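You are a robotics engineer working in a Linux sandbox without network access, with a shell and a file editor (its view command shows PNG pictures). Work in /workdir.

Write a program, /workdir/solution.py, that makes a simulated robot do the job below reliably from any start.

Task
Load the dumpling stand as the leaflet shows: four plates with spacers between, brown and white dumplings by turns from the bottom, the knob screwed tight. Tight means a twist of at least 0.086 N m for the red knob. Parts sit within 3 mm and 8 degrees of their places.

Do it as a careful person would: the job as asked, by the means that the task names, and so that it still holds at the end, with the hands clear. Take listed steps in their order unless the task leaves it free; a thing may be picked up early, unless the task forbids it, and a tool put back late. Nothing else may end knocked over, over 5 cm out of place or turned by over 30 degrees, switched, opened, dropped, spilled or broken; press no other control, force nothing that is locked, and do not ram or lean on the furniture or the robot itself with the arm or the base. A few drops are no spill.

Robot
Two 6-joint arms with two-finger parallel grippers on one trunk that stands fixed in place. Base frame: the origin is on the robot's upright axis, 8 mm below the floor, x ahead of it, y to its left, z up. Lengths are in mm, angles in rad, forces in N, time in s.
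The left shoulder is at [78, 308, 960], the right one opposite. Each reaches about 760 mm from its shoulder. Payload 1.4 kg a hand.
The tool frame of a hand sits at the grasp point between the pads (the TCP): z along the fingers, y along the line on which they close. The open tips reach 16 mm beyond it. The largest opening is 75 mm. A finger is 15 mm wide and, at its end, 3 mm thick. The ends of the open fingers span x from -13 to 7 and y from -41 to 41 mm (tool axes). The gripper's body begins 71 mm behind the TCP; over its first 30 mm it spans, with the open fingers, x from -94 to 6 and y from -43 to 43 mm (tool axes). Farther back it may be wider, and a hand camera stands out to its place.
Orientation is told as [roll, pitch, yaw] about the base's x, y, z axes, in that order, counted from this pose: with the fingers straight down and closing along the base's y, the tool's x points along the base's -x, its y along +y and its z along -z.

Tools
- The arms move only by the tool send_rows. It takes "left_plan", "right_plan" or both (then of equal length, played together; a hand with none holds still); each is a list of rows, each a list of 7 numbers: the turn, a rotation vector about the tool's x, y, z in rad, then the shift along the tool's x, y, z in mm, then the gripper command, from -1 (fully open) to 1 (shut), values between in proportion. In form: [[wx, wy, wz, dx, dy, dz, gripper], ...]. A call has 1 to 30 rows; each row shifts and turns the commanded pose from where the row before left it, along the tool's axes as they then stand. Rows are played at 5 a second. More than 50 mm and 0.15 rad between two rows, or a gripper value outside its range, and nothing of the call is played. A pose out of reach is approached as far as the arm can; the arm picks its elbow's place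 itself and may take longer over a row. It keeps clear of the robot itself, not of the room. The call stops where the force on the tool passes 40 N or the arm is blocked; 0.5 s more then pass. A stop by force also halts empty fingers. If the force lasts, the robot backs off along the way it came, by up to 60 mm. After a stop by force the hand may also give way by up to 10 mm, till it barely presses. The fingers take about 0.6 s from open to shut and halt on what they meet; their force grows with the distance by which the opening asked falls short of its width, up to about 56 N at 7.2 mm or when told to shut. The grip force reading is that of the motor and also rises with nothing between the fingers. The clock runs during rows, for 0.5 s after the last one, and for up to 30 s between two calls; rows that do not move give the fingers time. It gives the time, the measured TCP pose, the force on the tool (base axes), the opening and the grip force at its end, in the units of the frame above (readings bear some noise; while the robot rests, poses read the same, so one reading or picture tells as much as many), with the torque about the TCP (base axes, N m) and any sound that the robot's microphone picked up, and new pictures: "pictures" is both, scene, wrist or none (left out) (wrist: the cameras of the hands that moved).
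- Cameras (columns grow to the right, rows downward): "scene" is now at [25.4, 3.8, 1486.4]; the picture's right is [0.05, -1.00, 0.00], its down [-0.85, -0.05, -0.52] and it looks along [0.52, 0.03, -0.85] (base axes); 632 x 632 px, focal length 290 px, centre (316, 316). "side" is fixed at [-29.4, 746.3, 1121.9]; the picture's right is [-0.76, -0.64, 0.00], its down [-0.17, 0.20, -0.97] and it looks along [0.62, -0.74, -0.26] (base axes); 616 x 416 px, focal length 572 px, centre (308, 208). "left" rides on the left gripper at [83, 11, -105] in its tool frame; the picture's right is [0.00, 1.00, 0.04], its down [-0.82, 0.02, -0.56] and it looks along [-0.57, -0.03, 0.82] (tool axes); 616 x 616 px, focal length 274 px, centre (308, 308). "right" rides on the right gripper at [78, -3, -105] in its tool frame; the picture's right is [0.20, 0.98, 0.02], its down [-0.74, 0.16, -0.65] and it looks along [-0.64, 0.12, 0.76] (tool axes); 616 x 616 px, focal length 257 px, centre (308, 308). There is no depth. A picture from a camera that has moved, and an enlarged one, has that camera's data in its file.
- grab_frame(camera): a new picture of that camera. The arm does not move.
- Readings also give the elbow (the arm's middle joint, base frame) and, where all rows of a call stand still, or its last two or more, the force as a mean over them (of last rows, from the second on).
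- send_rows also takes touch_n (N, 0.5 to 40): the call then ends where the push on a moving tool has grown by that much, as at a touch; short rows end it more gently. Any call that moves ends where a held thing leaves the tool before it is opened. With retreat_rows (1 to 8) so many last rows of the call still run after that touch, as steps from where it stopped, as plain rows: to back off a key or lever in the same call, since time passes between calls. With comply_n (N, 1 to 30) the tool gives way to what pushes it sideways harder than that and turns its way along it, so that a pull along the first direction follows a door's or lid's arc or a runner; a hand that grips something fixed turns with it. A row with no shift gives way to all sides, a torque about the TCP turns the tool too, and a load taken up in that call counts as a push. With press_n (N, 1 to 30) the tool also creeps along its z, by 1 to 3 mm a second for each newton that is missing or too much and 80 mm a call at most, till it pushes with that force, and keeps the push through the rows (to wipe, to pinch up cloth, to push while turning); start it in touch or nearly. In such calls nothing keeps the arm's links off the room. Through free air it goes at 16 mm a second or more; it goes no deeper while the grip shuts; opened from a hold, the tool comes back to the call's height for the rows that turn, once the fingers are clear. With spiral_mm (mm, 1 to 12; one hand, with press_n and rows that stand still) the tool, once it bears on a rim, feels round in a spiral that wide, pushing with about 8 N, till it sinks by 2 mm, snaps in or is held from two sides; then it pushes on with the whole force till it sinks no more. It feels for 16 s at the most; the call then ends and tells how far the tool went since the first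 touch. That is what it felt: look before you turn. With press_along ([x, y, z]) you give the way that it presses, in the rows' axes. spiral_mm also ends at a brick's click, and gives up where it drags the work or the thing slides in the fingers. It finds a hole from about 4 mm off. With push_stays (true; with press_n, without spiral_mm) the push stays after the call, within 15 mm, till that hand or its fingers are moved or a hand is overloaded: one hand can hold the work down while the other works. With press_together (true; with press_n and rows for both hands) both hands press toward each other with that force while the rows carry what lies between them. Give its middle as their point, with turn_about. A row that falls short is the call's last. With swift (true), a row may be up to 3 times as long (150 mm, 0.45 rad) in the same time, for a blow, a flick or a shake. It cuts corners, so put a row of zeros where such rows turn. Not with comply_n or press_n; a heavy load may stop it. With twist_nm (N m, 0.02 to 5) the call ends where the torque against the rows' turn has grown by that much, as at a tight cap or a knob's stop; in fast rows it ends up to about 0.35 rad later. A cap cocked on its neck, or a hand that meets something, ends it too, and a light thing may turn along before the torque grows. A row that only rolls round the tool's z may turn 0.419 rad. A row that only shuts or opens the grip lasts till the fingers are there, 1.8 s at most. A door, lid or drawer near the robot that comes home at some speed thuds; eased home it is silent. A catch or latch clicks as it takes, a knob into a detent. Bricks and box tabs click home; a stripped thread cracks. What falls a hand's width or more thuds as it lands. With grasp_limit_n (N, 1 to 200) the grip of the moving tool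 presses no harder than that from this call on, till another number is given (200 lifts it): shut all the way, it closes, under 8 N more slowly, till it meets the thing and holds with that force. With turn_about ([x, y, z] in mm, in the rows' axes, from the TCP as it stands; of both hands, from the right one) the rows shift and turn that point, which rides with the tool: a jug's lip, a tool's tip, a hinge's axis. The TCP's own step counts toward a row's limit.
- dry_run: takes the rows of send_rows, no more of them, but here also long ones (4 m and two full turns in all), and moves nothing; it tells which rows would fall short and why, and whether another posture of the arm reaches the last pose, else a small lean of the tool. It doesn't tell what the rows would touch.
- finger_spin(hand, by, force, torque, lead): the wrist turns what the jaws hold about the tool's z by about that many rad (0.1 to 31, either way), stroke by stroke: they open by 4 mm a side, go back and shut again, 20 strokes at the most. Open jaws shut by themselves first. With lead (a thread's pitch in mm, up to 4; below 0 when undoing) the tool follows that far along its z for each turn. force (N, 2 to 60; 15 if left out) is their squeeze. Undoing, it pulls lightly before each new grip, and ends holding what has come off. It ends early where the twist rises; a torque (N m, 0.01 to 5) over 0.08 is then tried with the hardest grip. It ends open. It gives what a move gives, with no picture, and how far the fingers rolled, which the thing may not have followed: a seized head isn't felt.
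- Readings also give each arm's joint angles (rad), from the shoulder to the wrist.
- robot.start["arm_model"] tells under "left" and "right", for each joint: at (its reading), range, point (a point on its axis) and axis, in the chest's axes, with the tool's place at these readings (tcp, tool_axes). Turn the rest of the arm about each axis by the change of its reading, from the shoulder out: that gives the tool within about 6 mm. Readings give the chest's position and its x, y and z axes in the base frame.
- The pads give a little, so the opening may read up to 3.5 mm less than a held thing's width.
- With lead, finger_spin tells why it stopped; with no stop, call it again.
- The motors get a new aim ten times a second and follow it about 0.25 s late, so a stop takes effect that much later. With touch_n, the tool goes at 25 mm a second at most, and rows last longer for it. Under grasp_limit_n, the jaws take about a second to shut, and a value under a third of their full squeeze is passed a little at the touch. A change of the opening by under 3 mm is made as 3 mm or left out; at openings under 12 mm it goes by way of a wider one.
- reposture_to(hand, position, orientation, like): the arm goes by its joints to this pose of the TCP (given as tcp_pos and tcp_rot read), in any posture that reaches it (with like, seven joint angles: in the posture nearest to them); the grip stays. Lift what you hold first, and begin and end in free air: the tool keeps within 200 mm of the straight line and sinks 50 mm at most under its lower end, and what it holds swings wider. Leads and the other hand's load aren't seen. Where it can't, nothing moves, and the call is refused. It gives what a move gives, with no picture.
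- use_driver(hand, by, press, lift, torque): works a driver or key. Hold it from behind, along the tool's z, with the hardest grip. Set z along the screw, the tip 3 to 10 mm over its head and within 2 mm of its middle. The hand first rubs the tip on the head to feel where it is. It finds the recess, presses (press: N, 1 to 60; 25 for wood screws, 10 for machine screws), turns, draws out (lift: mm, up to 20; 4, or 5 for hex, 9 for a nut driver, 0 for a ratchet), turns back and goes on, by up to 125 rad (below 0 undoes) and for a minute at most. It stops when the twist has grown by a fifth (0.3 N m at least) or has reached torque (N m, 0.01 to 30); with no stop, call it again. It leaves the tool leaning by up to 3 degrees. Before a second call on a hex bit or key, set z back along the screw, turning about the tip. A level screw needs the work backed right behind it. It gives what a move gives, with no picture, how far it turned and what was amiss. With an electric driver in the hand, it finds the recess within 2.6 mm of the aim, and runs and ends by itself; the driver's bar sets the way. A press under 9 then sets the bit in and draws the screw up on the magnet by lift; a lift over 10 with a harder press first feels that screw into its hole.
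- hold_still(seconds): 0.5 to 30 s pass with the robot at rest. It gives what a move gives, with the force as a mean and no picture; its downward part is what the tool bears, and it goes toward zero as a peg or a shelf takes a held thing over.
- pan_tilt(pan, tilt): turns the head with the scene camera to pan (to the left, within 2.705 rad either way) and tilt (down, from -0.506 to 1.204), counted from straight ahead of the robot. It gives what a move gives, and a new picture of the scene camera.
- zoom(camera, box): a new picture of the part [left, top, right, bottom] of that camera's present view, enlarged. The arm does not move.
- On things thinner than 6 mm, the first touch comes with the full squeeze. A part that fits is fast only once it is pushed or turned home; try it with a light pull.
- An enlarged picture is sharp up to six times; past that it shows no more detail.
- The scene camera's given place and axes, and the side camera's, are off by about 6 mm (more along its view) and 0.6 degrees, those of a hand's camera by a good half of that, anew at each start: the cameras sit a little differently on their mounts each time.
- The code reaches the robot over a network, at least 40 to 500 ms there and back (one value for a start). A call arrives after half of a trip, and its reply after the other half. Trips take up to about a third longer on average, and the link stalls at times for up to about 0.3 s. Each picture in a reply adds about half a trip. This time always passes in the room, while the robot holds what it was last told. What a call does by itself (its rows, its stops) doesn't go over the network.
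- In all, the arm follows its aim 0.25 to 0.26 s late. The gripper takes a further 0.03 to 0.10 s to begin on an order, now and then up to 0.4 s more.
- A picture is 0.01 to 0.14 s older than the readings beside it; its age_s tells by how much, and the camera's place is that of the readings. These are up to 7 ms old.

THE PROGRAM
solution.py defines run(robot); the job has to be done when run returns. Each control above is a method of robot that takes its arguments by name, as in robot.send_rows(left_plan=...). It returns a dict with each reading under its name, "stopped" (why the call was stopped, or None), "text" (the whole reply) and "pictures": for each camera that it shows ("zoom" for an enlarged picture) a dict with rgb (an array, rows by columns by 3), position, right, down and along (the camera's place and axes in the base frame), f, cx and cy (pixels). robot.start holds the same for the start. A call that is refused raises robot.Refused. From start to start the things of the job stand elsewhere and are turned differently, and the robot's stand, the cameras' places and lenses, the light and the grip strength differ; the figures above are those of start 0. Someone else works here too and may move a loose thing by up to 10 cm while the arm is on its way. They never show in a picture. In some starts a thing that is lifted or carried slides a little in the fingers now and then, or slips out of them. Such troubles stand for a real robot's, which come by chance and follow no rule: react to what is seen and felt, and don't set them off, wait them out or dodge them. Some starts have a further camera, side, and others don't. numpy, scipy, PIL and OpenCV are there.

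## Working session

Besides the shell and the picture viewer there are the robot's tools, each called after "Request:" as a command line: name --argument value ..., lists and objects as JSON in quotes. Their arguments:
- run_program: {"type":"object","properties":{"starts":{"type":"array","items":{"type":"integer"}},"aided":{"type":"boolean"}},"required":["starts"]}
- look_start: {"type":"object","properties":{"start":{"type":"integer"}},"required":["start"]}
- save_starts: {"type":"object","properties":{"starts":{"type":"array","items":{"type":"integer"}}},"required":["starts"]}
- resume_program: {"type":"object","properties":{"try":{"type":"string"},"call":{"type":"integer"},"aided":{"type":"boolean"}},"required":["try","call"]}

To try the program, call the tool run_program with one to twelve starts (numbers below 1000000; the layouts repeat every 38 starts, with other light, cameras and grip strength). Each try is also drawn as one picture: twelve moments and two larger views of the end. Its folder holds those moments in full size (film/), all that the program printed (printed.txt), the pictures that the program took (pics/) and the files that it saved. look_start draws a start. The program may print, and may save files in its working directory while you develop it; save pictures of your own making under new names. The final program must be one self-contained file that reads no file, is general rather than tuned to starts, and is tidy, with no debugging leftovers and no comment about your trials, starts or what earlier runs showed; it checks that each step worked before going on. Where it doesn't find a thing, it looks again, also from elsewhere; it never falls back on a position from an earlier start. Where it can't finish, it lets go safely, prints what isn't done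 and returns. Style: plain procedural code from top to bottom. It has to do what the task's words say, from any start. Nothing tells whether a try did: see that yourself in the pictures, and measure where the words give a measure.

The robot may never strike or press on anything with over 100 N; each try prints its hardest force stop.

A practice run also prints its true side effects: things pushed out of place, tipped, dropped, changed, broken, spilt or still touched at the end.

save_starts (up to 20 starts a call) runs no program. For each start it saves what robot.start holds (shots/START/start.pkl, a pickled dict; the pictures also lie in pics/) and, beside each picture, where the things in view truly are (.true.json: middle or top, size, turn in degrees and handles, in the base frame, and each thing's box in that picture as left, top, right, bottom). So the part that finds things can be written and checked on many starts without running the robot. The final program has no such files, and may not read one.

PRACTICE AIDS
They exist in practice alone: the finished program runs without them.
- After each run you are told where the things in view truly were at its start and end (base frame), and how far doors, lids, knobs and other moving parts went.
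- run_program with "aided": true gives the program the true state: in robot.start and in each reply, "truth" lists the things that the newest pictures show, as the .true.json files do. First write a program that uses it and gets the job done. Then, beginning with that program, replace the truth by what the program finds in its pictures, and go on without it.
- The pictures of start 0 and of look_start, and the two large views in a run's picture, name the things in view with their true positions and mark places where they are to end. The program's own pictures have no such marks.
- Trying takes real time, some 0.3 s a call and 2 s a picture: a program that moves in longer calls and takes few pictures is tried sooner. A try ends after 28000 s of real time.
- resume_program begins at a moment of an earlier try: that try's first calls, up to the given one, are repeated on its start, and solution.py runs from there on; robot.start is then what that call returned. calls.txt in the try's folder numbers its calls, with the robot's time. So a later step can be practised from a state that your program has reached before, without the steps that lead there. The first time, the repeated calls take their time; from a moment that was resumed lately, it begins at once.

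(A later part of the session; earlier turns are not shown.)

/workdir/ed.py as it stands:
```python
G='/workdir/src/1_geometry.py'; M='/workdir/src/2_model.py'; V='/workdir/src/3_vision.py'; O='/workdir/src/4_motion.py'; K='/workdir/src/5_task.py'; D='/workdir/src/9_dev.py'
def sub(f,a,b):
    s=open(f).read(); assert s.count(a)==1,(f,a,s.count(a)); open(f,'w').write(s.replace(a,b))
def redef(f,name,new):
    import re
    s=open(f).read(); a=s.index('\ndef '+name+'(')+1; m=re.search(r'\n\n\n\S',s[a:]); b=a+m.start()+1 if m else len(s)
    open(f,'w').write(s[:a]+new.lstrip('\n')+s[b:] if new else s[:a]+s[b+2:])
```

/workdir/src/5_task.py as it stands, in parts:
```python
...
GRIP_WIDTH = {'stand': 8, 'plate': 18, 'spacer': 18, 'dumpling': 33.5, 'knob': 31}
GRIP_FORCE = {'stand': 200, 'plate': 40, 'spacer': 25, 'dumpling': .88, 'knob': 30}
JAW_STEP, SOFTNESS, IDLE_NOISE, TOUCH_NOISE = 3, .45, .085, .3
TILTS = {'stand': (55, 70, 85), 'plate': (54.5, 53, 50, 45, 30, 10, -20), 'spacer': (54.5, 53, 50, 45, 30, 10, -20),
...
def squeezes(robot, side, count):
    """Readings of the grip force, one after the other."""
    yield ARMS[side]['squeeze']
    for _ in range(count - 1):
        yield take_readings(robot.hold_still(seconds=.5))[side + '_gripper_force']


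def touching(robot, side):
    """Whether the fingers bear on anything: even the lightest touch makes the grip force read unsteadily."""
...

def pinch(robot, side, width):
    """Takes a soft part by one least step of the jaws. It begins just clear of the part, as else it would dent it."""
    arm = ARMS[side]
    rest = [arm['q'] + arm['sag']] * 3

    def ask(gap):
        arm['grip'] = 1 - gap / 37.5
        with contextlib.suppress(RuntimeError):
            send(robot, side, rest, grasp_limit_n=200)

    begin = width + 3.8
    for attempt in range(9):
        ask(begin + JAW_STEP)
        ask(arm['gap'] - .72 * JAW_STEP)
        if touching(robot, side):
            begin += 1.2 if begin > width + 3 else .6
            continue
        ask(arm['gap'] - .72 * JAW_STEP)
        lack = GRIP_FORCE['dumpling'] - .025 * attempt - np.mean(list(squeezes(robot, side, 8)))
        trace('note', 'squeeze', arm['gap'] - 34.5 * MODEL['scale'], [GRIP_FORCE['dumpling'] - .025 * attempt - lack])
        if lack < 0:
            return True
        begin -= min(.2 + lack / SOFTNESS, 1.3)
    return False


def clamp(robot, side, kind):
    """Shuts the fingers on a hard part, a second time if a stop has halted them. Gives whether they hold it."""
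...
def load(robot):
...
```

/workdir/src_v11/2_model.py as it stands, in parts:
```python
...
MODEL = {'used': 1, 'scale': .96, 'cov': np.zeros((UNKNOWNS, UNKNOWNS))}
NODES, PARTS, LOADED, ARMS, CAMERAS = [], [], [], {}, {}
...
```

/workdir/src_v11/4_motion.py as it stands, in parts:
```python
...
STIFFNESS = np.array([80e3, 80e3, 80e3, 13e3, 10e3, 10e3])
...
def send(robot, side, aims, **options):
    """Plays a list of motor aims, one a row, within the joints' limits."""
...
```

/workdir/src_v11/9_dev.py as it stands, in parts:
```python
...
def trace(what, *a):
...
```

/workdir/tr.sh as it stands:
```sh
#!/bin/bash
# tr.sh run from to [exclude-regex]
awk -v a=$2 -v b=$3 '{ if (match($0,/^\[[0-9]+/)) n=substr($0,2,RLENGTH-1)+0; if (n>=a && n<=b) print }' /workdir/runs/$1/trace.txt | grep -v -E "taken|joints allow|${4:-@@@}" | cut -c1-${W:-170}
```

```bash
cd /workdir && cat > /tmp/ag.py <<'E'
import pickle,sys
log=pickle.load(open('runs/%s/log.pkl'%sys.argv[1],'rb'))
for a,b in zip(sys.argv[2::2],sys.argv[3::2]):
  out=[]
  for i in range(int(a),int(b)):
    n,k,r=log[i]
    if n=='send_rows' and 'grasp_limit_n' in k:
        s='right' if 'right_plan' in k else 'left'
        out.append('\n' *(37.5*(1-k[s+'_plan'][-1][6])>log[i-1][2].get(s+'_finger_gap',0))+'ask %.2f>%.1f/%.1f'%(37.5*(1-k[s+'_plan'][-1][6]),r[s+'_finger_gap'],r[s+'_gripper_force']))
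    elif n=='hold_still' and out: out.append('%.1f'%r[s+'_gripper_force']+('' if r[s+'_finger_gap']==log[i-1][2][s+'_finger_gap'] else '(%.1f)'%r[s+'_finger_gap']))
  print(' '.join(out)); print()
E
python3 /tmp/ag.py 065_start137 215 340 375 440 1060 1165
```

```text
ask 39.38>39.0/0.1 ask 36.84>36.0/0.0 0.0 0.0 0.1 0.1 ask 33.84>33.0/0.4 0.7 0.4 0.0 0.9 0.9 0.4 0.4 
ask 38.37>38.0/0.0 ask 35.84>35.0/0.1 0.0 0.1 0.0 0.1 0.0 ask 32.84>32.2/0.8 0.1 0.2 0.1 1.0 0.1 0.4 0.7 
ask 37.21>37.2/0.1 ask 35.04>34.2/0.0 0.0 0.0 0.0 ask 32.04>31.5/0.5 0.7 1.6 0.6 0.8 0.7 1.0 0.6 
ask 36.97>37.5/0.1 ask 35.34>34.5/0.1 0.0 0.1 0.1 0.1 0.1 0.1 ask 32.34>31.5/0.5 0.9 0.8 1.0 0.6 1.0 0.8 0.8 
ask 36.76>36.5/0.1 ask 34.34>33.5/0.0 0.1 0.0 0.1 0.0 ask 31.34>31.8/0.0 0.1 0.1 0.1 0.0 0.1 0.1 0.2 
ask 35.46>35.8/0.1 ask 33.64>32.8/0.0 0.1 0.1 0.1 0.1 0.1 0.0 ask 30.64>29.8/0.6 0.2 0.9 0.3 0.6 0.0 0.3 0.2 
ask 34.45>34.8/0.1 ask 32.64>31.8/0.2 0.1 0.1 0.1 0.0 0.0 0.1 0.1 0.1 0.1 ask 29.64>29.0/0.5 1.2 0.5 0.2 0.2 0.6 0.4 0.9 
ask 33.87>34.0/0.1 ask 31.84>31.0/0.1 0.0 0.1 0.1 0.0 0.0 ask 28.84>28.0/1.0 1.3 0.7 0.7 0.5

ask 39.37>39.0/0.1 ask 36.84>36.0/0.1 0.1 0.1 0.0 0.0 0.2 0.0 0.1 0.1 ask 33.84>33.0/0.7 0.7 0.3 0.9 0.3 0.6 1.3 0.5 
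ask 38.69>39.0/0.1 ask 36.84>36.0/0.1 0.0 0.0 0.2 0.1 0.1 0.1 0.1 0.1 0.0 ask 33.84>33.2/0.1 1.1 0.3 0.6 0.2 0.5 0.3 0.8 
ask 37.67>37.2/0.1 ask 35.04>34.2/0.0 0.1 0.3 0.1 0.1 0.5 
ask 38.27>38.2/0.1 ask 36.04>35.2/0.1 0.1 0.0 0.1 0.2 0.2 0.0 0.1 0.1 0.0 0.0 ask 33.04>32.5/1.0 0.6 1.5 0.8 0.7 1.1 0.3 1.7

ask 39.24>39.8/0.1 ask 37.64>36.8/0.0 0.0 0.0 0.1 0.1 ask 34.64>33.8/0.7 0.2 0.5 0.1 0.2 0.2 0.4 0.1 
ask 37.94>37.8/0.1 ask 35.64>34.8/0.4 
ask 38.54>38.8/0.0 ask 36.64>35.8/0.0 0.0 0.0 0.0 ask 33.64>33.0/0.0 1.3 0.4 0.8 0.8 1.2 0.4 0.5 
ask 38.00>38.0/0.0 ask 35.84>35.0/0.2 0.0 0.1 0.0 0.2 0.0 0.2 0.2 0.1 0.1 0.0 0.1 0.0 0.0 0.0 ask 32.84>33.0/0.0 0.1 0.1 0.1 0.0 0.1 0.1 0.1 
ask 36.70>37.0/0.1 ask 34.84>34.0/0.0 0.1 0.1 0.1 0.1 0.0 ask 31.84>31.0/0.4 0.5 0.5 0.2 0.6 0.3 0.4 0.6 
ask 35.74>36.0/0.1 ask 33.84>33.0/0.1 0.0 0.1 0.1 0.0 0.0 ask 30.84>30.0/0.2 1.1(30.2) 0.8 0.8(30.0) 0.6(30.2) 0.7(30.0) 0.8(30.2) 0.7(30.0) 
ask 35.44>35.0/0.1 ask 32.84>32.0/0.1 0.0 0.0 0.0 0.1 ask 29.84>28.8/1.8 0.9 1.0 1.5 1.6 1.7 2.1 1.2
```

```bash
cd /workdir && grep -H " axis " runs/06[0-5]*/trace.txt runs/05[0-9]*/trace.txt | sed -e 's#runs/##; s#/trace.txt:\[# #' | awk '$2>30 && $8>=25 {print $1,$2,$5,$6,$7,$8}' | awk '{k=$1" "$3; a[k]=a[k]" "$2":"$4"/"$5"@"$6} END{for(k in a) print k, a[k]}' | sort | cut -c1-210 | head -50; grep -n "find_axis" src/*.py
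```

```text
050_start20 br10  830:1.17/0.46@130
050_start20 br5  219:1.29/0.40@30
050_start20 br6  699:1.24/0.54@30
050_start20 br7  297:0.97/0.43@30
050_start20 br8  144:1.21/0.49@90
050_start20 br9  766:1.30/0.44@90
050_start20 wh11  1031:1.60/0.65@90
050_start20 wh12  1101:1.34/0.59@30
050_start20 wh13  517:1.80/0.63@30
050_start20 wh14  569:1.61/0.48@90
050_start20 wh15  436:1.85/0.64@30
050_start20 wh16  955:1.65/0.57@90
050_start21 br10  126:1.37/0.37@30
050_start21 br5  227:1.17/0.60@90 277:0.99/0.61@30
050_start21 br6  849:1.22/0.57@30
050_start21 br7  927:1.00/0.50@90
050_start21 br8  356:1.18/0.45@130
050_start21 br9  784:1.36/0.57@30
050_start21 wh11  489:1.66/0.55@30
050_start21 wh12  657:1.59/0.44@90
050_start21 wh13  597:1.76/0.52@90
050_start21 wh14  1050:1.69/0.62@30
050_start21 wh15  1127:1.58/0.69@30
050_start21 wh16  1200:1.20/0.50@90
050_start22 br10  976:1.46/0.61@30
050_start22 br5  754:1.34/0.54@90 821:1.14/0.54@30 892:1.17/0.43@130
050_start22 br6  667:1.40/0.48@30
050_start22 br7  196:1.19/0.33@30
050_start22 br8  117:1.19/0.50@30
050_start22 br9  256:1.12/0.62@30
050_start22 wh11  1251:1.51/0.58@30
050_start22 wh12  1175:1.64/0.63@30
050_start22 wh13  555:1.66/0.39@30
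050_start22 wh14  478:1.65/0.52@110
050_start22 wh15  1102:1.63/0.53@30
050_start22 wh16  394:1.67/0.52@90
050_start23 br10  236:1.29/0.36@30
050_start23 br5  303:0.90/0.59@30
050_start23 br6  140:1.11/0.67@30
050_start23 br7  782:1.28/0.42@130
050_start23 br8  858:1.16/0.48@30
050_start23 br9  698:1.38/0.46@130
050_start23 wh11  982:1.62/0.68@90
050_start23 wh12  550:1.26/0.54@90
050_start23 wh13  1163:1.24/0.57@30
050_start23 wh14  427:1.72/0.55@30
050_start23 wh15  1068:1.33/0.66@90
050_start23 wh16  499:1.68/0.65@30
050_start24 br10  275:1.38/0.43@130
050_start24 br5  703:1.38/0.43@30
src/3_vision.py:289:def find_axis(picture, part, favour=.25):
src/3_vision.py:361:                find_axis(picture, part, 0)
src/5_task.py:338:    if kind == 'dumpling' and find_axis(snap(robot, side, middle(part), 200), part):
src/5_task.py:737:        find_axis(snap(robot, side, middle(part), 200), part)
```

```bash
cd /workdir && grep -H " axis " runs/06[0-5]*/trace.txt runs/05[4-9]*/trace.txt | sed -e 's#runs/##; s#/trace.txt:\[# #' | awk '$2>30 && $8>=25 {print $1,$2,$5,$6,$7,$8}' | awk '{k=$1" "$3; a[k]=a[k]" "$2":"$4"/"$5"@"$6} END{for(k in a) print k, a[k]}' | sort | cut -c1-170 | head -30; sed -n '/^def find_missing/,/^def find_t/p' src/3_vision.py
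```

```text
054_start25 br10  819:1.38/0.43@30
054_start25 br5  217:1.27/0.44@30
054_start25 br6  122:1.27/0.61@30
054_start25 br7  735:1.20/0.42@30
054_start25 br8  285:1.13/0.38@60
054_start25 br9  744:0.93/0.48@30 920:1.39/0.52@30 983:1.20/0.44@110
054_start25 wh11  1128:1.54/0.61@30
054_start25 wh12  433:1.63/0.63@30
054_start25 wh13  580:1.50/0.50@90
054_start25 wh14  513:1.59/0.51@30
054_start25 wh15  1267:1.57/0.68@30
054_start25 wh16  1200:1.66/0.57@90
054_start40 br10  688:1.46/0.61@30
054_start40 br5  812:1.27/0.52@90
054_start40 br6  171:1.18/0.44@30 766:1.24/0.47@30
054_start40 br7  241:1.38/0.59@30
054_start40 br8  309:1.05/0.39@90
054_start40 br9  162:1.30/0.52@30
054_start40 wh11  554:1.55/0.40@90
054_start40 wh12  509:1.53/0.60@30
054_start40 wh13  1001:1.62/0.62@90
054_start40 wh14  429:1.58/0.62@30
054_start40 wh15  934:1.51/0.67@90
054_start40 wh16  1055:1.46/0.59@90
054_start41 br10  752:1.02/0.46@110 805:1.05/0.49@30
054_start41 br5  109:1.00/0.46@30
054_start41 br6  181:1.11/0.46@30
054_start41 br7  696:1.08/0.50@30
054_start41 br8  233:0.81/0.48@90
054_start41 br9  618:1.04/0.40@130
def find_missing(pictures):
    """Looks for the missing parts on the board, and for small ones also on the top plate."""
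    for kind, colour in dict.fromkeys((part['kind'], part['colour']) for part in parts(state='missing')):
        floors = [0] + [plate['pose'][2, 3] + 4 for plate in tiers()[-1:] if kind != 'plate']
        farthest = max(part['home'][0] + 115 if 'home' in part else 830
                       for part in parts(kind=kind, state='missing') + [MODEL['stand']])
        found = [entry for picture in pictures for floor in floors
                 for entry in candidates(picture, kind, colour, floor, farthest)]
        for score, pose, picture in sorted(found, key=lambda entry: -entry[0]):
            wanted = parts(kind=kind, colour=colour, state='missing')
            if not wanted or score < (.35 if colour == 'white' else .2):
                break
            part = wanted[0]
            rest = [3, 3, 3, .08, .08, .15] if kind == 'dumpling' or 'home' in part else [3, 3, .2, .003, .003, .15]
            attach(part, MODEL['board'], pose, np.abs(adjoint(inv(pose) * [1, 1, 1, 0])) @ rest)
            taken = [(middle(other), 1.4 * min(RADIUS[kind], RADIUS[other['kind']], 20)) for other in known_parts()]
            taken += [(middle(other), 55) for other in parts(kind='plate', state='loose')]
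            taken += [(point, 11) for point in MODEL['vacant'] if picture['camera'] is CAMERAS['scene']]
            apart = all(norm(middle(part) - point) > radius for point, radius in taken)
            if apart and kind == 'dumpling' and 'home' in part:
                find_axis(picture, part, 0)
            if apart and fit(picture, part, {'steel': .55, 'white': .75}.get(colour, .65)):
                part.update(state='loose', doubts=0)
                part.setdefault('home', np.r_[middle(part)[:2], TRAY_FLOOR * (kind == 'dumpling')])
            trace('candidate', part, score, apart)


def find_tray(pictures):
```

```bash
cd /workdir; grep -H " axis " runs/06[0-5]*/trace.txt runs/05[5-9]*/trace.txt | sed -e 's#runs/##; s#/trace.txt:\[# #' | awk '$2>30 && $8>=25 && $7>=$6-0.001 {print $1,$2,$5,$6,$7,$8}' | awk '{k=$1" "$3; a[k]=a[k]" "$2":"$4"/"$5"@"$6} END{for(k in a) print k, a[k]}' | sort | cut -c1-170 | head -24
```

```text
059_start80 br10  287:0.47/0.47@30
059_start86 br8  1123:0.12/0.52@30 1178:-0.02/1.29@130 1178:0.66/1.41@110
060_start80 br9  667:0.49/0.52@30
060_start80 wh12  375:0.34/0.47@130
060_start82 br7  221:0.47/0.52@30
060_start90 wh12  490:0.34/0.51@130
060_start99 wh14  458:0.53/0.67@30
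062_start114 wh12  584:0.17/0.44@110
062_start116 br7  674:0.39/0.53@30
062_start116 wh11  430:0.55/0.63@130
062_start120 br10  68:0.55/0.55@60
062_start126 br10  321:0.72/0.77@30
062_start126 br5  175:0.43/0.58@30
062_start126 br6  158:0.13/0.48@110 952:0.36/0.94@30
062_start126 wh12  464:0.43/0.58@130
062_start132 br8  713:0.59/0.63@30
062_start132 wh16  1000:0.27/0.55@60
062_start136 wh13  1113:0.15/0.54@130 1311:-0.07/0.79@30 1345:0.17/0.44@30
065_start115 br10  70:0.35/0.71@60 1236:0.21/0.74@30
065_start121 br6  189:0.41/0.55@110
065_start121 wh12  731:0.41/0.56@30
065_start121 wh13  1368:0.60/0.77@30
065_start125 wh11  512:0.48/0.49@130
065_start125 wh13  1576:0.35/0.35@60
```

```bash
cd /workdir && cat > /tmp/e.py <<'E'
from ed import *
sub(V,'favour=.25','favour=.5')
redef(K,'pinch','''def pinch(robot, side, width):
    """Takes a soft part by one least step of the jaws. It begins just clear of the part, as else it would dent it."""
    arm = ARMS[side]
    rest = [arm['q'] + arm['sag']] * 3

    def ask(gap):
        arm['grip'] = 1 - gap / 37.5
        with contextlib.suppress(RuntimeError):
            send(robot, side, rest, grasp_limit_n=200)

    clear = width + 3.3
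    for attempt in range(14):
        ask(clear + JAW_STEP + .3)
        ask(arm['gap'] - .72 * JAW_STEP)
        if arm['gap'] < clear - .1:
            continue
        if touching(robot, side):
            clear = arm['gap'] + .7
            continue
        ask(arm['gap'] - .72 * JAW_STEP)
        force = np.mean(list(squeezes(robot, side, 8)))
        trace('note', 'squeeze', arm['gap'] - 34.5 * MODEL['scale'], [force])
        if force > GRIP_FORCE['dumpling'] - .015 * attempt:
            return True
        clear = arm['gap'] + 1 + force / STIFFNESS
    return False
''')
sub(K,"'dumpling': .88","'dumpling': .74")
sub(K,"JAW_STEP, SOFTNESS, IDLE_NOISE, TOUCH_NOISE = 3, .45,","JAW_STEP, STIFFNESS, IDLE_NOISE, TOUCH_NOISE = 3, .5,")
E
PYTHONPATH=. python3 /tmp/e.py; grep -n SOFTNESS src/*.py; grep "NOTE final" runs/065_start127/trace.txt | cut -c1-60 | tr '\n' '|'; python3 fin3.py 065 | cut -c1-200; W=150 ./tr.sh 065_start115 505 600 "drive|settle|TRUTH (br|wh|bl|red)|survey<" | head -70
```

```text
[1538 2452s] NOTE final pl2 True 0.00 0.40 0.23|[1538 2452s] NOTE final br7 False 0.00 1.96 0.25|[1538 2452s] NOTE final br6 True 0.00 3.32 0.60|[1538 2452s] NOTE final br5 True 0.00 2.50 0.53|[1538 2452s] NOTE final sp19 False 0.00 0.65 0.47|[1538 2452s] NOTE final pl3 True 0.00 0.57 0.18|[1538 2452s] NOTE final wh12 False 0.00 0.50 0.53|[1538 2452s] NOTE final wh11 True 0.00 0.65 0.59|[1538 2452s] NOTE final wh14 True 0.00 0.57 0.07|[1538 2452s] NOTE final sp20 False 0.00 0.50 0.39|[1538 2452s] NOTE final pl0 True 0.00 0.37 0.23|[1538 2452s] NOTE final br8 False 0.00 0.47 0.34|[1538 2452s] NOTE final br9 True 0.00 0.24 0.72|[1538 2452s] NOTE final br10 True 0.00 0.47 0.22|[1538 2452s] NOTE final sp18 False 0.00 0.31 0.36|[1538 2452s] NOTE final pl1 True 0.00 0.56 0.24|[1538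 2452s] NOTE final wh15 True 0.00 0.88 0.15|[1538 2452s] NOTE final wh16 True 0.00 1.54 0.28|[1538 2452s] NOTE final wh13 True 0.00 0.56 0.33|[1538 2452s] NOTE final kn17 True 0.00 0.51 0.76|065_start115 6
065_start117 6
065_start119 8
065_start121 7
065_start123 7
065_start125 7
065_start127 8 (-3, 0)(-2.5 1.2 T0.0 z9.0 n6) (-3, 2)(-1.0 -3.4 T0.0 z9.0 n6)
065_start129 6
065_start131 9
065_start133 6
065_start135 6
065_start137 7
83 [-0.29 -0.11  0.05  9.18] [0.58 0.71 0.09 0.39] [1.3 1.3 1.4 1.4 1.6 1.6 1.9 1.9 2.8 3.5]
[509 702s] NOTE lowered 0.13  39.73
[514 711s] look left inspect<thread s=0.988 14 br10:0.40/0
[515 711s] look right inspect<thread s=0.988 10 
[515 711s] NOTE placed True [ 0.48 -0.39] -0.14 0.33
[515 711s] STEP 5 plate steel [('br10', 1.0)]
[517 714s] PLAN 23.20 pl2 [542. 276. 759.] left [17. 53.] [527. 112. 811.] -0.02
[519 720s] look left behold<pick s=0.988 4 
[522 724s] look left behold<pick s=0.988 5 
[525 728s] TRUTH steamer plate (542.0, 274.0, 760.0, 0, 68.0)
[525 728s] NOTE gap 18.90 17.79 36.20
[526 729s] TRUTH steamer plate (536.0, 275.0, 782.0, 2, 68.0)
[527 729s] seek pl2 [0.42 0.59 0.61 0.63 0.43 0.45 0.43 0.5  0.57]
[527 729s] look left pick<fetch s=0.988 5 pl2*:0.74/5(-0.3 0.1 0.3|3.8 -0.6) pl3:0.36/7 st4:0.79/12(1.3 -0.7 1.6|0.3 0.1)
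[527 729s] NOTE hold 6.95 [-31.95   0.72] tilt 56.03
[528 736s] TRUTH steamer plate (523.0, 111.0, 972.0, 3, 19.0)
[529 736s] look left sight<start_on_rod s=0.988 12 pl2*:0.62/0(-0.0 0.1 -0.0|0.3 0.1) br10:0.37/0
[530 736s] look right sight<start_on_rod s=0.988 10 pl2*:0.21/2(-0.0 -0.2 0.1|0.1 3.1)
[531 736s] look left sight<start_on_rod s=0.988 12 pl2*:0.62/0(0.7 1.2 -0.1|0.2 0.3) br10:0.48/1
[532 736s] look right sight<start_on_rod s=0.988 10 pl2*:0.27/6(-0.2 0.8 0.4|0.1 8.4)
[533 736s] look left sight<start_on_rod s=0.988 12 pl2*:0.60/0(-0.3 1.7 -0.0|0.1 -0.3) br10:0.41/1
[534 736s] look right sight<start_on_rod s=0.988 10 pl2*:0.22/4(0.8 -3.2 -0.0|0.1 0.7)
[534 736s] NOTE TROUBLE the held plate or the stand is not where it should be 
[534 736s] STEP 5 plate steel [('pl2', 1.8), ('br10', 1.5)]
[535 738s] TRUTH steamer plate (523.0, 112.0, 971.0, 3, 19.0)
[536 739s] TRUTH steamer plate (521.0, 112.0, 970.0, 2, 19.0)
[537 740s] NOTE gap 18.90 17.79 36.10
[539 748s] TRUTH steamer plate (229.0, 471.0, 1011.0, 37, 97.0)
[545 754s] NOTE hold 8.99 [-31.86   0.72] tilt 56.26
[547 768s] TRUTH steamer plate (525.0, 109.0, 972.0, 3, 19.0)
[548 768s] TRUTH steamer plate (525.0, 109.0, 972.0, 2, 19.0)
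[548 768s] look left sight<start_on_rod s=0.988 12 pl2*:0.60/0(-0.3 0.3 -0.0|0.2 -0.0) br10:0.35/0
[549 768s] look right sight<start_on_rod s=0.988 10 pl2*:0.21/5(0.5 -4.2 -0.8|0.2 1.4)
[550 768s] look left sight<start_on_rod s=0.988 12 pl2*:0.67/2(-0.7 2.9 -0.5|1.3 0.2) br10:0.37/0
[551 768s] look right sight<start_on_rod s=0.988 10 pl2*:0.32/13(0.2 -1.1 0.0|0.1 16.1)
[552 768s] look left sight<start_on_rod s=0.988 12 pl2*:0.70/0(1.5 2.5 -0.0|0.0 0.1) br10:0.41/1
[553 768s] look right sight<start_on_rod s=0.988 10 pl2*:0.30/5(0.4 -2.7 -0.2|0.1 16.0)
[553 768s] NOTE TROUBLE the held plate or the stand is not where it should be 
[553 768s] STEP 5 plate steel []
[556 773s] NOTE gap 18.90 17.79 36.50
[558 781s] TRUTH steamer plate (231.0, 472.0, 1012.0, 37, 100.0)
[564 787s] NOTE hold 9.67 [-31.86  -1.  ] tilt 56.56
[566 802s] TRUTH steamer plate (529.0, 103.0, 971.0, 4, 23.0)
[567 802s] look left sight<start_on_rod s=0.988 12 pl2*:0.59/6(0.3 0.5 1.6|2.5 -0.6) br10:0.38/1
[568 802s] look right sight<start_on_rod s=0.988 10 pl2*:0.21/3(-0.6 -0.8 -1.6|0.2 2.0)
[569 802s] look left sight<start_on_rod s=0.988 12 pl2*:0.61/1(1.7 -0.5 0.0|0.0 -0.1) br10:0.46/1
[570 802s] look right sight<start_on_rod s=0.988 10 pl2*:0.35/22(0.5 -3.4 -0.4|0.1 19.1)
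[571 802s] look left sight<start_on_rod s=0.988 12 pl2*:0.61/0(0.0 -0.3 -0.0|0.0 -0.3) br10:0.29/2
[572 802s] look right sight<start_on_rod s=0.988 10 pl2*:0.33/10(0.4 -3.1 -0.4|0.1 19.6)
[572 802s] NOTE TROUBLE the held plate or the stand is not where it should be 
[572 802s] STEP 5 plate steel [('pl2', 1.1)]
[573 804s] TRUTH steamer plate (528.0, 103.0, 971.0, 4, 23.0)
[575 806s] NOTE gap 18.70 17.79 35.00
[577 814s] TRUTH steamer plate (230.0, 471.0, 1011.0, 37, 101.0)
[583 820s] NOTE hold 8.94 [-31.86   0.72] tilt 55.87
[585 834s] TRUTH steamer plate (528.0, 103.0, 971.0, 3, 24.0)
[586 834s] look left sight<start_on_rod s=0.988 12 pl2*:0.55/1(0.3 -0.2 -0.5|0.9 0.7) br10:0.46/0
[587 834s] look right sight<start_on_rod s=0.988 10 pl2*:0.76/20(0.2 -7.2 -1.1|3.9 12.6) pl3:0.87/18(-4.4 -3.1 1.5|0.2 0.4)
[588 836s] TRUTH steamer plate (523.0, 105.0, 963.0, 1, 23.0)
[589 837s] TRUTH steamer plate (523.0, 104.0, 961.0, 1, 23.0)
[590 838s] TRUTH steamer plate (525.0, 104.0, 962.0, 1, 23.0)
[591 838s] look left sight<start_on_rod s=0.988 4 pl2*:0.65/2(-1.4 0.1 0.1|0.3 0.6)
[592 838s] look right sight<start_on_rod s=0.988 3 pl2*:0.66/16(-0.3 -0.6 -1.0|0.1 -1.0)
[593 840s] TRUTH steamer plate (523.0, 106.0, 959.0, 1, 23.0)
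[594 841s] TRUTH steamer plate (524.0, 106.0, 960.0, 1, 23.0)
[595 842s] TRUTH steamer plate (525.0, 106.0, 960.0, 1, 23.0)
[596 843s] TRUTH steamer plate (523.0, 106.0, 959.0, 2, 23.0)
[598 845s] TRUTH steamer plate (524.0, 106.0, 958.0, 1, 23.0)
[600 848s] TRUTH steamer plate (529.0, 104.0, 954.0, 1, 23.0)
[600 848s] NOTE dip -3.38 [ 3.98 -1.32]
```

```bash
cd /workdir && cat jumps.py | head -40; python3 jumps.py 065 | cut -c1-170 | head -50; grep -E "STEP|placed|CAUGHT|CREPT" runs/065_start127/trace.txt | head -24 | cut -c1-80
```

```text
import pickle,glob,sys,numpy as np,re
tot=0
for pre in sys.argv[1:]:
  for d in sorted(glob.glob(f'runs/{pre}*')):
    try: log=pickle.load(open(d+'/log.pkl','rb'))
    except Exception: continue
    steps=[(int(l[1:].split()[0]),l.split('STEP')[1].split()[0]) for l in open(d+'/trace.txt') if ' STEP ' in l]
    if not steps or steps[0][0]>2: continue
    H={}; z0=None; tot+=1
    for i,(n,k,r) in enumerate(log):
        T=r.get('truth') or []
        for t in T:
            if t['name']=='stand foot': st=np.array(t['centre']); sc=t['size'][2]/195
        for p in [t for t in T if 'plate' in t['name']]:
            s=max(p['size'][:2])/138; c=np.array(p['centre'])
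            if np.hypot(*(c-st)[:2])>8: continue
            for t in T:
                v=np.array(t['centre'])-c
                if 'dumpling' in t['name'] and 7.5<v[2]<10.5 and np.hypot(*v[:2])<70 and p['tilt']<2:
                    b=np.degrees(np.arctan2(v[1],v[0])); a=(b-p['yaw']-30+60)%120-60
                    key=(round((c[2]-st[2]+70*s)/46/s),round((b-p['yaw']-30)/120)%3); val=(np.hypot(*v[:2])-40*s,np.radians(a)*40*s)
                    h=H.setdefault(key,[])
                    if not h or h[-1][1:]!=val: h.append((i,*val))
    for key,h in H.items():
        h=np.array(h); best=(0,0)
        for j in range(2,len(h)-1):
            a,b=h[max(0,j-6):j,1:].mean(0),h[j:j+6,1:].mean(0)
            if np.linalg.norm(a-b)>best[0]: best=(np.linalg.norm(a-b),j,a,b)
        if best[0]>1.7: print(d[5:],key,'call',h[best[1]-1:best[1]+1,0],'step',[s for c,s in steps if c<=h[best[1],0]][-1],best[2].round(1),best[3].round(1),'end',h[-4:,1:].mean(0).round(1))
print(tot)
065_start115 (0, 0) call [218. 221.] step 1 [-0.2  1.9] [-0.1 -0.4] end [-0.1 -1. ]
065_start117 (2, 0) call [1027. 1028.] step 13 [ 1.  -0.8] [-0.   0.6] end [-0.1  0.6]
065_start121 (1, 2) call [483. 485.] step 6 [-2.3  1.4] [ 0.  -0.3] end [ 0.3 -0.5]
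065_start125 (1, 1) call [1551. 1553.] step 20 [0.2 0. ] [ 1.4 -2. ] end [ 1.4 -2.2]
065_start127 (0, 2) call [295. 369.] step 5 [-0.5 -0. ] [-1.3 -3.8] end [-0.7 -3. ]
065_start127 (0, 0) call [305. 369.] step 5 [ 0.1 -0.1] [-2.7  1. ] end [-2.4  1.3]
065_start127 (3, 1) call [1513. 1517.] step 20 [-0.6 -0.2] [-1.2  1.8] end [-1.1  0.8]
065_start131 (0, 1) call [206. 207.] step 2 [-0.4  1.6] [-1.1 -0.1] end [-1.2 -0.3]
065_start131 (3, 0) call [1418. 1431.] step 20 [-0.1 -0.1] [1.1 1.3] end [1.2 1.4]
065_start133 (3, 2) call [1414. 1447.] step 19 [ 0.2 -1.3] [-0.4  0.3] end [-1.3 -1.6]
065_start137 (0, 2) call [453. 527.] step 3 [ 1.1 -1.3] [-0.6 -0.5] end [-0.2  0.3]
12
[1 1s] STEP 0 []
[8 8s] STEP 0 []
[28 78s] STEP 0 plate steel []
[63 142s] NOTE placed True [0.28 0.05] 0.23 0.08
[63 142s] STEP 1 dumpling brown []
[149 260s] NOTE placed True 0.67 3.92 0.33 
[149 260s] STEP 2 dumpling brown []
[224 384s] NOTE placed True 0.14 3.45 0.13 
[224 384s] STEP 3 dumpling brown []
[310 501s] NOTE placed True 0.62 3.51 0.28 
[310 501s] STEP 4 spacer black []
[344 563s] NOTE placed True [-0.16 -0.01] -0.19 0.23
[344 563s] STEP 5 plate steel []
[383 630s] NOTE placed True [-0.17  0.25] 0.36 0.04
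[383 630s] STEP 6 dumpling white []
[445 718s] NOTE placed True 0.43 3.56 0.43 
[445 718s] STEP 7 dumpling white [('br6', 1.4), ('wh11', 3.0)]
[541 880s] NOTE placed True 0.40 3.47 0.21 
[541 880s] STEP 8 dumpling white []
[602 964s] NOTE placed True 0.66 3.36 0.37 
[602 964s] STEP 9 spacer black []
[637 1023s] NOTE placed True [-0.54  0.2 ] 0.11 0.34
[637 1023s] STEP 10 plate steel []
[667 1075s] NOTE placed True [0.52 0.05] 0.56 0.11
```

```bash
cd /workdir && W=190 ./tr.sh 065_start127 318 372 "settle|TRUTH (wh|red)" | sed -e 's/TRUTH //; s/\.0,/,/g' | head -90; sed -n '/^def dip/,/^def [a-ce-z]/p;/^def glide/,/^def [a-fh-z]/p;/^def follow/,/^def [a-eg-z]/p;/^def ease_off/,/^def [a-df-z]/p' src/4_motion.py
```

```text
[318 516s]   drive left 1 [ 0  1  0 -1  0 -1] [-0.  -3.   0.   1.1  0.   2.6] F [-0.4, -0.3, 0.3] gap 32.60
[319 518s]   drive left 1 [ 0  0  0 -1  0  0] [-0.   0.  -0.   0.1  0.  -0. ] F [-0.3, 0.8, 0.2] gap 32.60
[321 521s] black spacer (474, -42, 759, 0, -177.0)
[321 521s] NOTE gap 15.80 17.45 20.50
[322 524s] black spacer (475, -42, 789, 0, -177.0)
[322 524s]   drive left 6 [ 1 -1 -1  1 -1  1] [ 1.  -1.1  3.2  0.  -0.7 -0.8] F [0.2, 0.2, -0.9] gap 15.60
[323 524s] look left pick<fetch s=0.969 15 pl1:0.56/12(1.0 -1.1 2.1|0.3 -0.1) sp19*:0.89/2(-0.1 0.3 0.7|0.3 -0.0)
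[323 524s] NOTE hold 9.07 [-39.99  -1.  ] tilt 55.23
[324 529s] black spacer (562, -111, 973, 1, -157.0)
[324 529s]   drive left 20 [-1  1  1 -1  1 -1] [ 0.9  3.9 -2.1 -3.5 -1.9 -0.8] F [0.7, -0.2, 1.3] gap 15.60
[325 529s] look left sight<start_on_rod s=0.969 8 sp19*:0.92/1(-0.3 0.2 0.2|0.4 0.0)
[326 529s] look right sight<start_on_rod s=0.969 10 sp19*:1.00/1(0.0 0.1 -0.3|0.2 0.0)
[327 532s] black spacer (563, -110, 953, 1, -157.0)
[327 532s]   drive left 1 [ 0  0  1 -1  1 -1] [-0.  -0.  -6.8 -1.1 -2.2 -2.8] F [1.1, -1.2, 0.5] gap 15.60
[328 533s] black spacer (565, -112, 958, 2, -156.0)
[328 533s]   drive left 1 [ 0  0 -1  0  0 -1] [-0.   0.  -0.4  6.3  0.   2.6] F [-2.2, 1.6, -1.6] gap 15.60
[329 533s] black spacer (565, -112, 959, 2, -156.0)
[329 533s] look left sight<start_on_rod s=0.969 3 sp19*:0.92/1(-0.2 0.1 0.1|0.3 0.0)
[330 533s] look right sight<start_on_rod s=0.969 4 sp19*:1.00/3(0.4 -0.4 -0.5|0.3 0.0)
[331 535s] black spacer (565, -111, 957, 2, -156.0)
[331 535s]   drive left 1 [0 1 0 1 0 1] [ 0.   4.4  0.   1.3 -0.  -0.3] F [-2, 0.7, -0.2] gap 15.60
[332 537s] black spacer (565, -111, 954, 1, -156.0)
[332 537s]   drive left 1 [0 1 0 0 0 0] [-0.   1.7 -0.   0.   0.   0. ] F [0.4, 0.2, 0.8] gap 15.60
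[333 539s] black spacer (565, -112, 937, 0, -156.0)
[333 539s]   drive left 5 [0 1 0 0 0 0] [ 0.   0.8 -8.6 14.7 -0.   0. ] F [-1.6, 1.1, 0.9] gap 15.60
[333 539s] NOTE dip -14.60 [0.28 0.06]
[334 541s] black spacer (565, -111, 919, 1, -157.0)
[334 541s]   drive left 5 [ 1 -1  1 -1 -1  1] [-1.1 -8.5  8.6 -6.6  4.7  2.6] F [2.2, -2.1, -0.2] gap 15.60
[335 544s] black spacer (565, -111, 891, 1, -157.0)
[335 544s]   drive left 10 [-1  1  1 -1  1  1] [-0.6 -1.7  0.1 -0.4  0.2  1.3] F [-0.4, 0.8, 0.8] gap 15.60
[336 547s] black spacer (565, -111, 862, 1, -157.0)
[336 547s]   drive left 10 [ 1  1  1 -1  1  1] [ 1.1  1.1 -2.2  0.5 -1.2 -4.2] F [0, -0.6, 0.4] gap 15.60
[337 550s] black spacer (565, -112, 832, 1, -156.0)
[337 550s]   drive left 11 [-1  1  1 -1 -1 -1] [ 1.2  1.4 -5.3  5.8 -2.1  0.3] F [1.3, -0.7, 0.4] gap 15.60
[338 553s] black spacer (565, -111, 802, 1, -156.0)
[338 553s]   drive left 11 [ 1  1  1 -1 -1  0] [ 0.3  2.7 -3.9 -0.3  3.2 -0. ] F [-0.2, -0.6, 0.3] gap 15.60
[338 553s] NOTE lowered 1.15  40.75
[340 556s] black spacer (565, -111, 800, 0, -156.0)
[341 559s]   drive left 10 [ 1 -1  1 -1 -1  1] [-0.2 -3.6  8.4 -7.9  0.2 -0.3] F [0.9, -1.5, -1.2] gap 24.60
[342 563s]   drive left 14 [ 1  1 -1  1 -1  1] [ 1.9  1.5 -7.2  6.2 -6.2  2.5] F [-2.8, 1.4, -1.1] gap 75.00
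[343 563s] look left inspect<thread s=0.969 17 
[344 563s] look right inspect<thread s=0.969 11 
[344 563s] NOTE placed True [-0.16 -0.01] -0.19 0.23
[344 563s] STEP 5 plate steel []
[346 566s] PLAN 26.02 pl3 [489. 236. 759.] left [21. 54.] [ 556. -116.  809.] -0.02
[347 572s]   drive left 20 [ 1  1  1 -1  1 -1] [-1.9 -8.5  1.4  6.6  8.5 -3.7] F [0.5, 0.3, 0.8] gap 32.20
[348 572s] look left behold<pick s=0.969 3 
[349 575s]   drive left 5 [ 1  1 -1 -1  1  1] [-1.8 -2.4  8.2  3.1  2.1 -4.5] F [-1.2, 0.3, 0.3] gap 32.20
[350 576s]   drive left 1 [-1  0  0  1  1 -1] [-3.2  0.   0.  -3.8  1.8 -2.5] F [0.5, 0.7, -0.8] gap 32.20
[351 578s]   drive left 5 [ 1  1 -1 -1 -1  1] [ 1.4 -0.1  8.8 -9.1 -5.1  1.1] F [-1.3, 0.4, 1.8] gap 32.20
[352 578s] look left behold<pick s=0.969 3 
[353 580s]   drive left 1 [ 0  1  0  0  0 -1] [ 0.  -3.6 -0.  10.5  0.   0.6] F [-0.4, 0, 0.3] gap 32.20
[354 581s]   drive left 1 [-1  0  0  0  1 -1] [-2.4  0.  -0.  -0.   4.7  2.9] F [-0.9, 0.7, -0.2] gap 32.20
[356 584s] NOTE gap 18.00 17.44 36.50
[357 586s]   drive left 5 [ 1 -1 -1  1 -1  1] [  0.8  -1.6   1.7 -16.5   0.7  -0.1] F [1, -0.4, -1.7] gap 18.00
[358 586s] seek pl3 [0.45 0.54 0.6  0.74 0.78 0.71 0.59 0.43 0.49]
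[358 586s] look left pick<fetch s=0.969 2 pl3*:0.87/1(-0.2 0.1 0.9|0.1 -0.2)
[358 586s] NOTE hold 10.09 [-39.99  -1.  ] tilt 54.16
[359 594s]   drive left 28 [-1  1 -1  1 -1  1] [  0.5   1.9 -13.1 -11.   -0.7   1.2] F [-3.5, 3, -2.3] gap 18.00
[360 594s] look left sight<start_on_rod s=0.969 10 pl3*:0.89/0(-0.2 -0.2 0.0|0.1 -0.2)
[361 594s] look right sight<start_on_rod s=0.969 10 pl3*:0.78/0(-0.1 0.2 0.1|0.1 0.0)
[362 596s]   drive left 1 [ 0  0  1 -1 -1  1] [ -0.   -0.    4.5 -21.5  -0.5   1.7] F [2.2, -1.4, -0.7] gap 18.00
[363 597s]   drive left 1 [ 0  0  0 -1  0  0] [  0.   -0.  -12.4   1.5  -0.    0. ] F [2.4, -1.8, -0.5] gap 18.00
[364 598s]   drive left 1 [ 0  0  0 -1  0 -1] [-0.   0.  -0.  -5.   0.   0.2] F [0, -0.8, -0.2] gap 18.00
[365 600s]   drive left 1 [ 0  0  0 -1  0  0] [ 0.  0. -0. -6. -0. -0.] F [-0.6, 0.7, -1.6] gap 18.00
[366 600s] look left sight<start_on_rod s=0.969 4 pl3*:0.87/0(-0.1 0.0 -0.0|0.0 -0.1)
[367 600s] look right sight<start_on_rod s=0.969 4 pl3*:0.77/1(0.1 -0.4 -0.2|0.1 -0.0)
[368 602s]   drive left 1 [ 0  1  0 -1  0  1] [-0.   3.1 -0.   6.6  0.   1.9] F [-0.1, 0.3, -0.5] gap 18.00
[369 603s] brown dumpling (560, -147, 787, 0, -47.0)
[369 603s] brown dumpling (538, -84, 788, 3, 7.0)
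[369 603s] brown dumpling (601, -99, 787, 0, 115.0)
[369 603s] black spacer (565, -111, 800, 0, 49.0)
[369 603s] steamer plate (565, -111, 778, 0, -130.0)
[369 603s]   drive left 1 [0 0 1 0 0 1] [ -0.    0.  -17.4  23.3   0.   -2.6] F [1.4, -1.9, -0.3] gap 18.00
[370 604s]   drive left 1 [ 0 -1  0 -1  0  0] [-0.  -6.2  7.4 -5.2 -0.   0. ] F [1.6, -1.2, 0.0] gap 18.00
[371 606s]   drive left 1 [ 0 -1  0  0  0  0] [ 0.   1.6  0.  -0.  -0.  -0. ] F [2.8, -2.8, -0.4] gap 18.00
[372 608s]   drive left 5 [0 1 0 0 0 0] [-0.   0.8 -0.   0.   0.  -0. ] F [-0.9, -0.2, -0.5] gap 18.00
[372 608s] NOTE dip -14.42 [-0.86  0.87]
def follow(robot, side, path, **options):
    return drive(robot, side, [joints_for(side, T)[0] for T in path], **options)


def glide(robot, side, goal, step=6, **options):
def glide(robot, side, goal, step=6, **options):
    """A straight, slow move."""
    return follow(robot, side, between(where(ARMS[side]), goal, step, step / 100), **options)


def travel(robot, side, goal):
def dip(robot, side, depth):
    """Lowers the tool by the shoulder alone, which keeps it from straying sideways."""
    arm = ARMS[side]
    step = np.eye(6)[1] * depth / (norm(arm['pose'][:2, 3]) - 20)
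    drive(robot, side, [arm['q'] + arm['basis'] @ arm['errors'] + step * k / 5 for k in range(1, 6)], 0)


def ease_off(robot, side):
def ease_off(robot, side):
    """Takes back whatever the arm pushes with. Gives its aim."""
    rest = [ARMS[side]['q'] + ARMS[side]['sag']]
    send(robot, side, rest)
    return rest


def set_fingers(robot, side, gap, force=200, rest=None):
```

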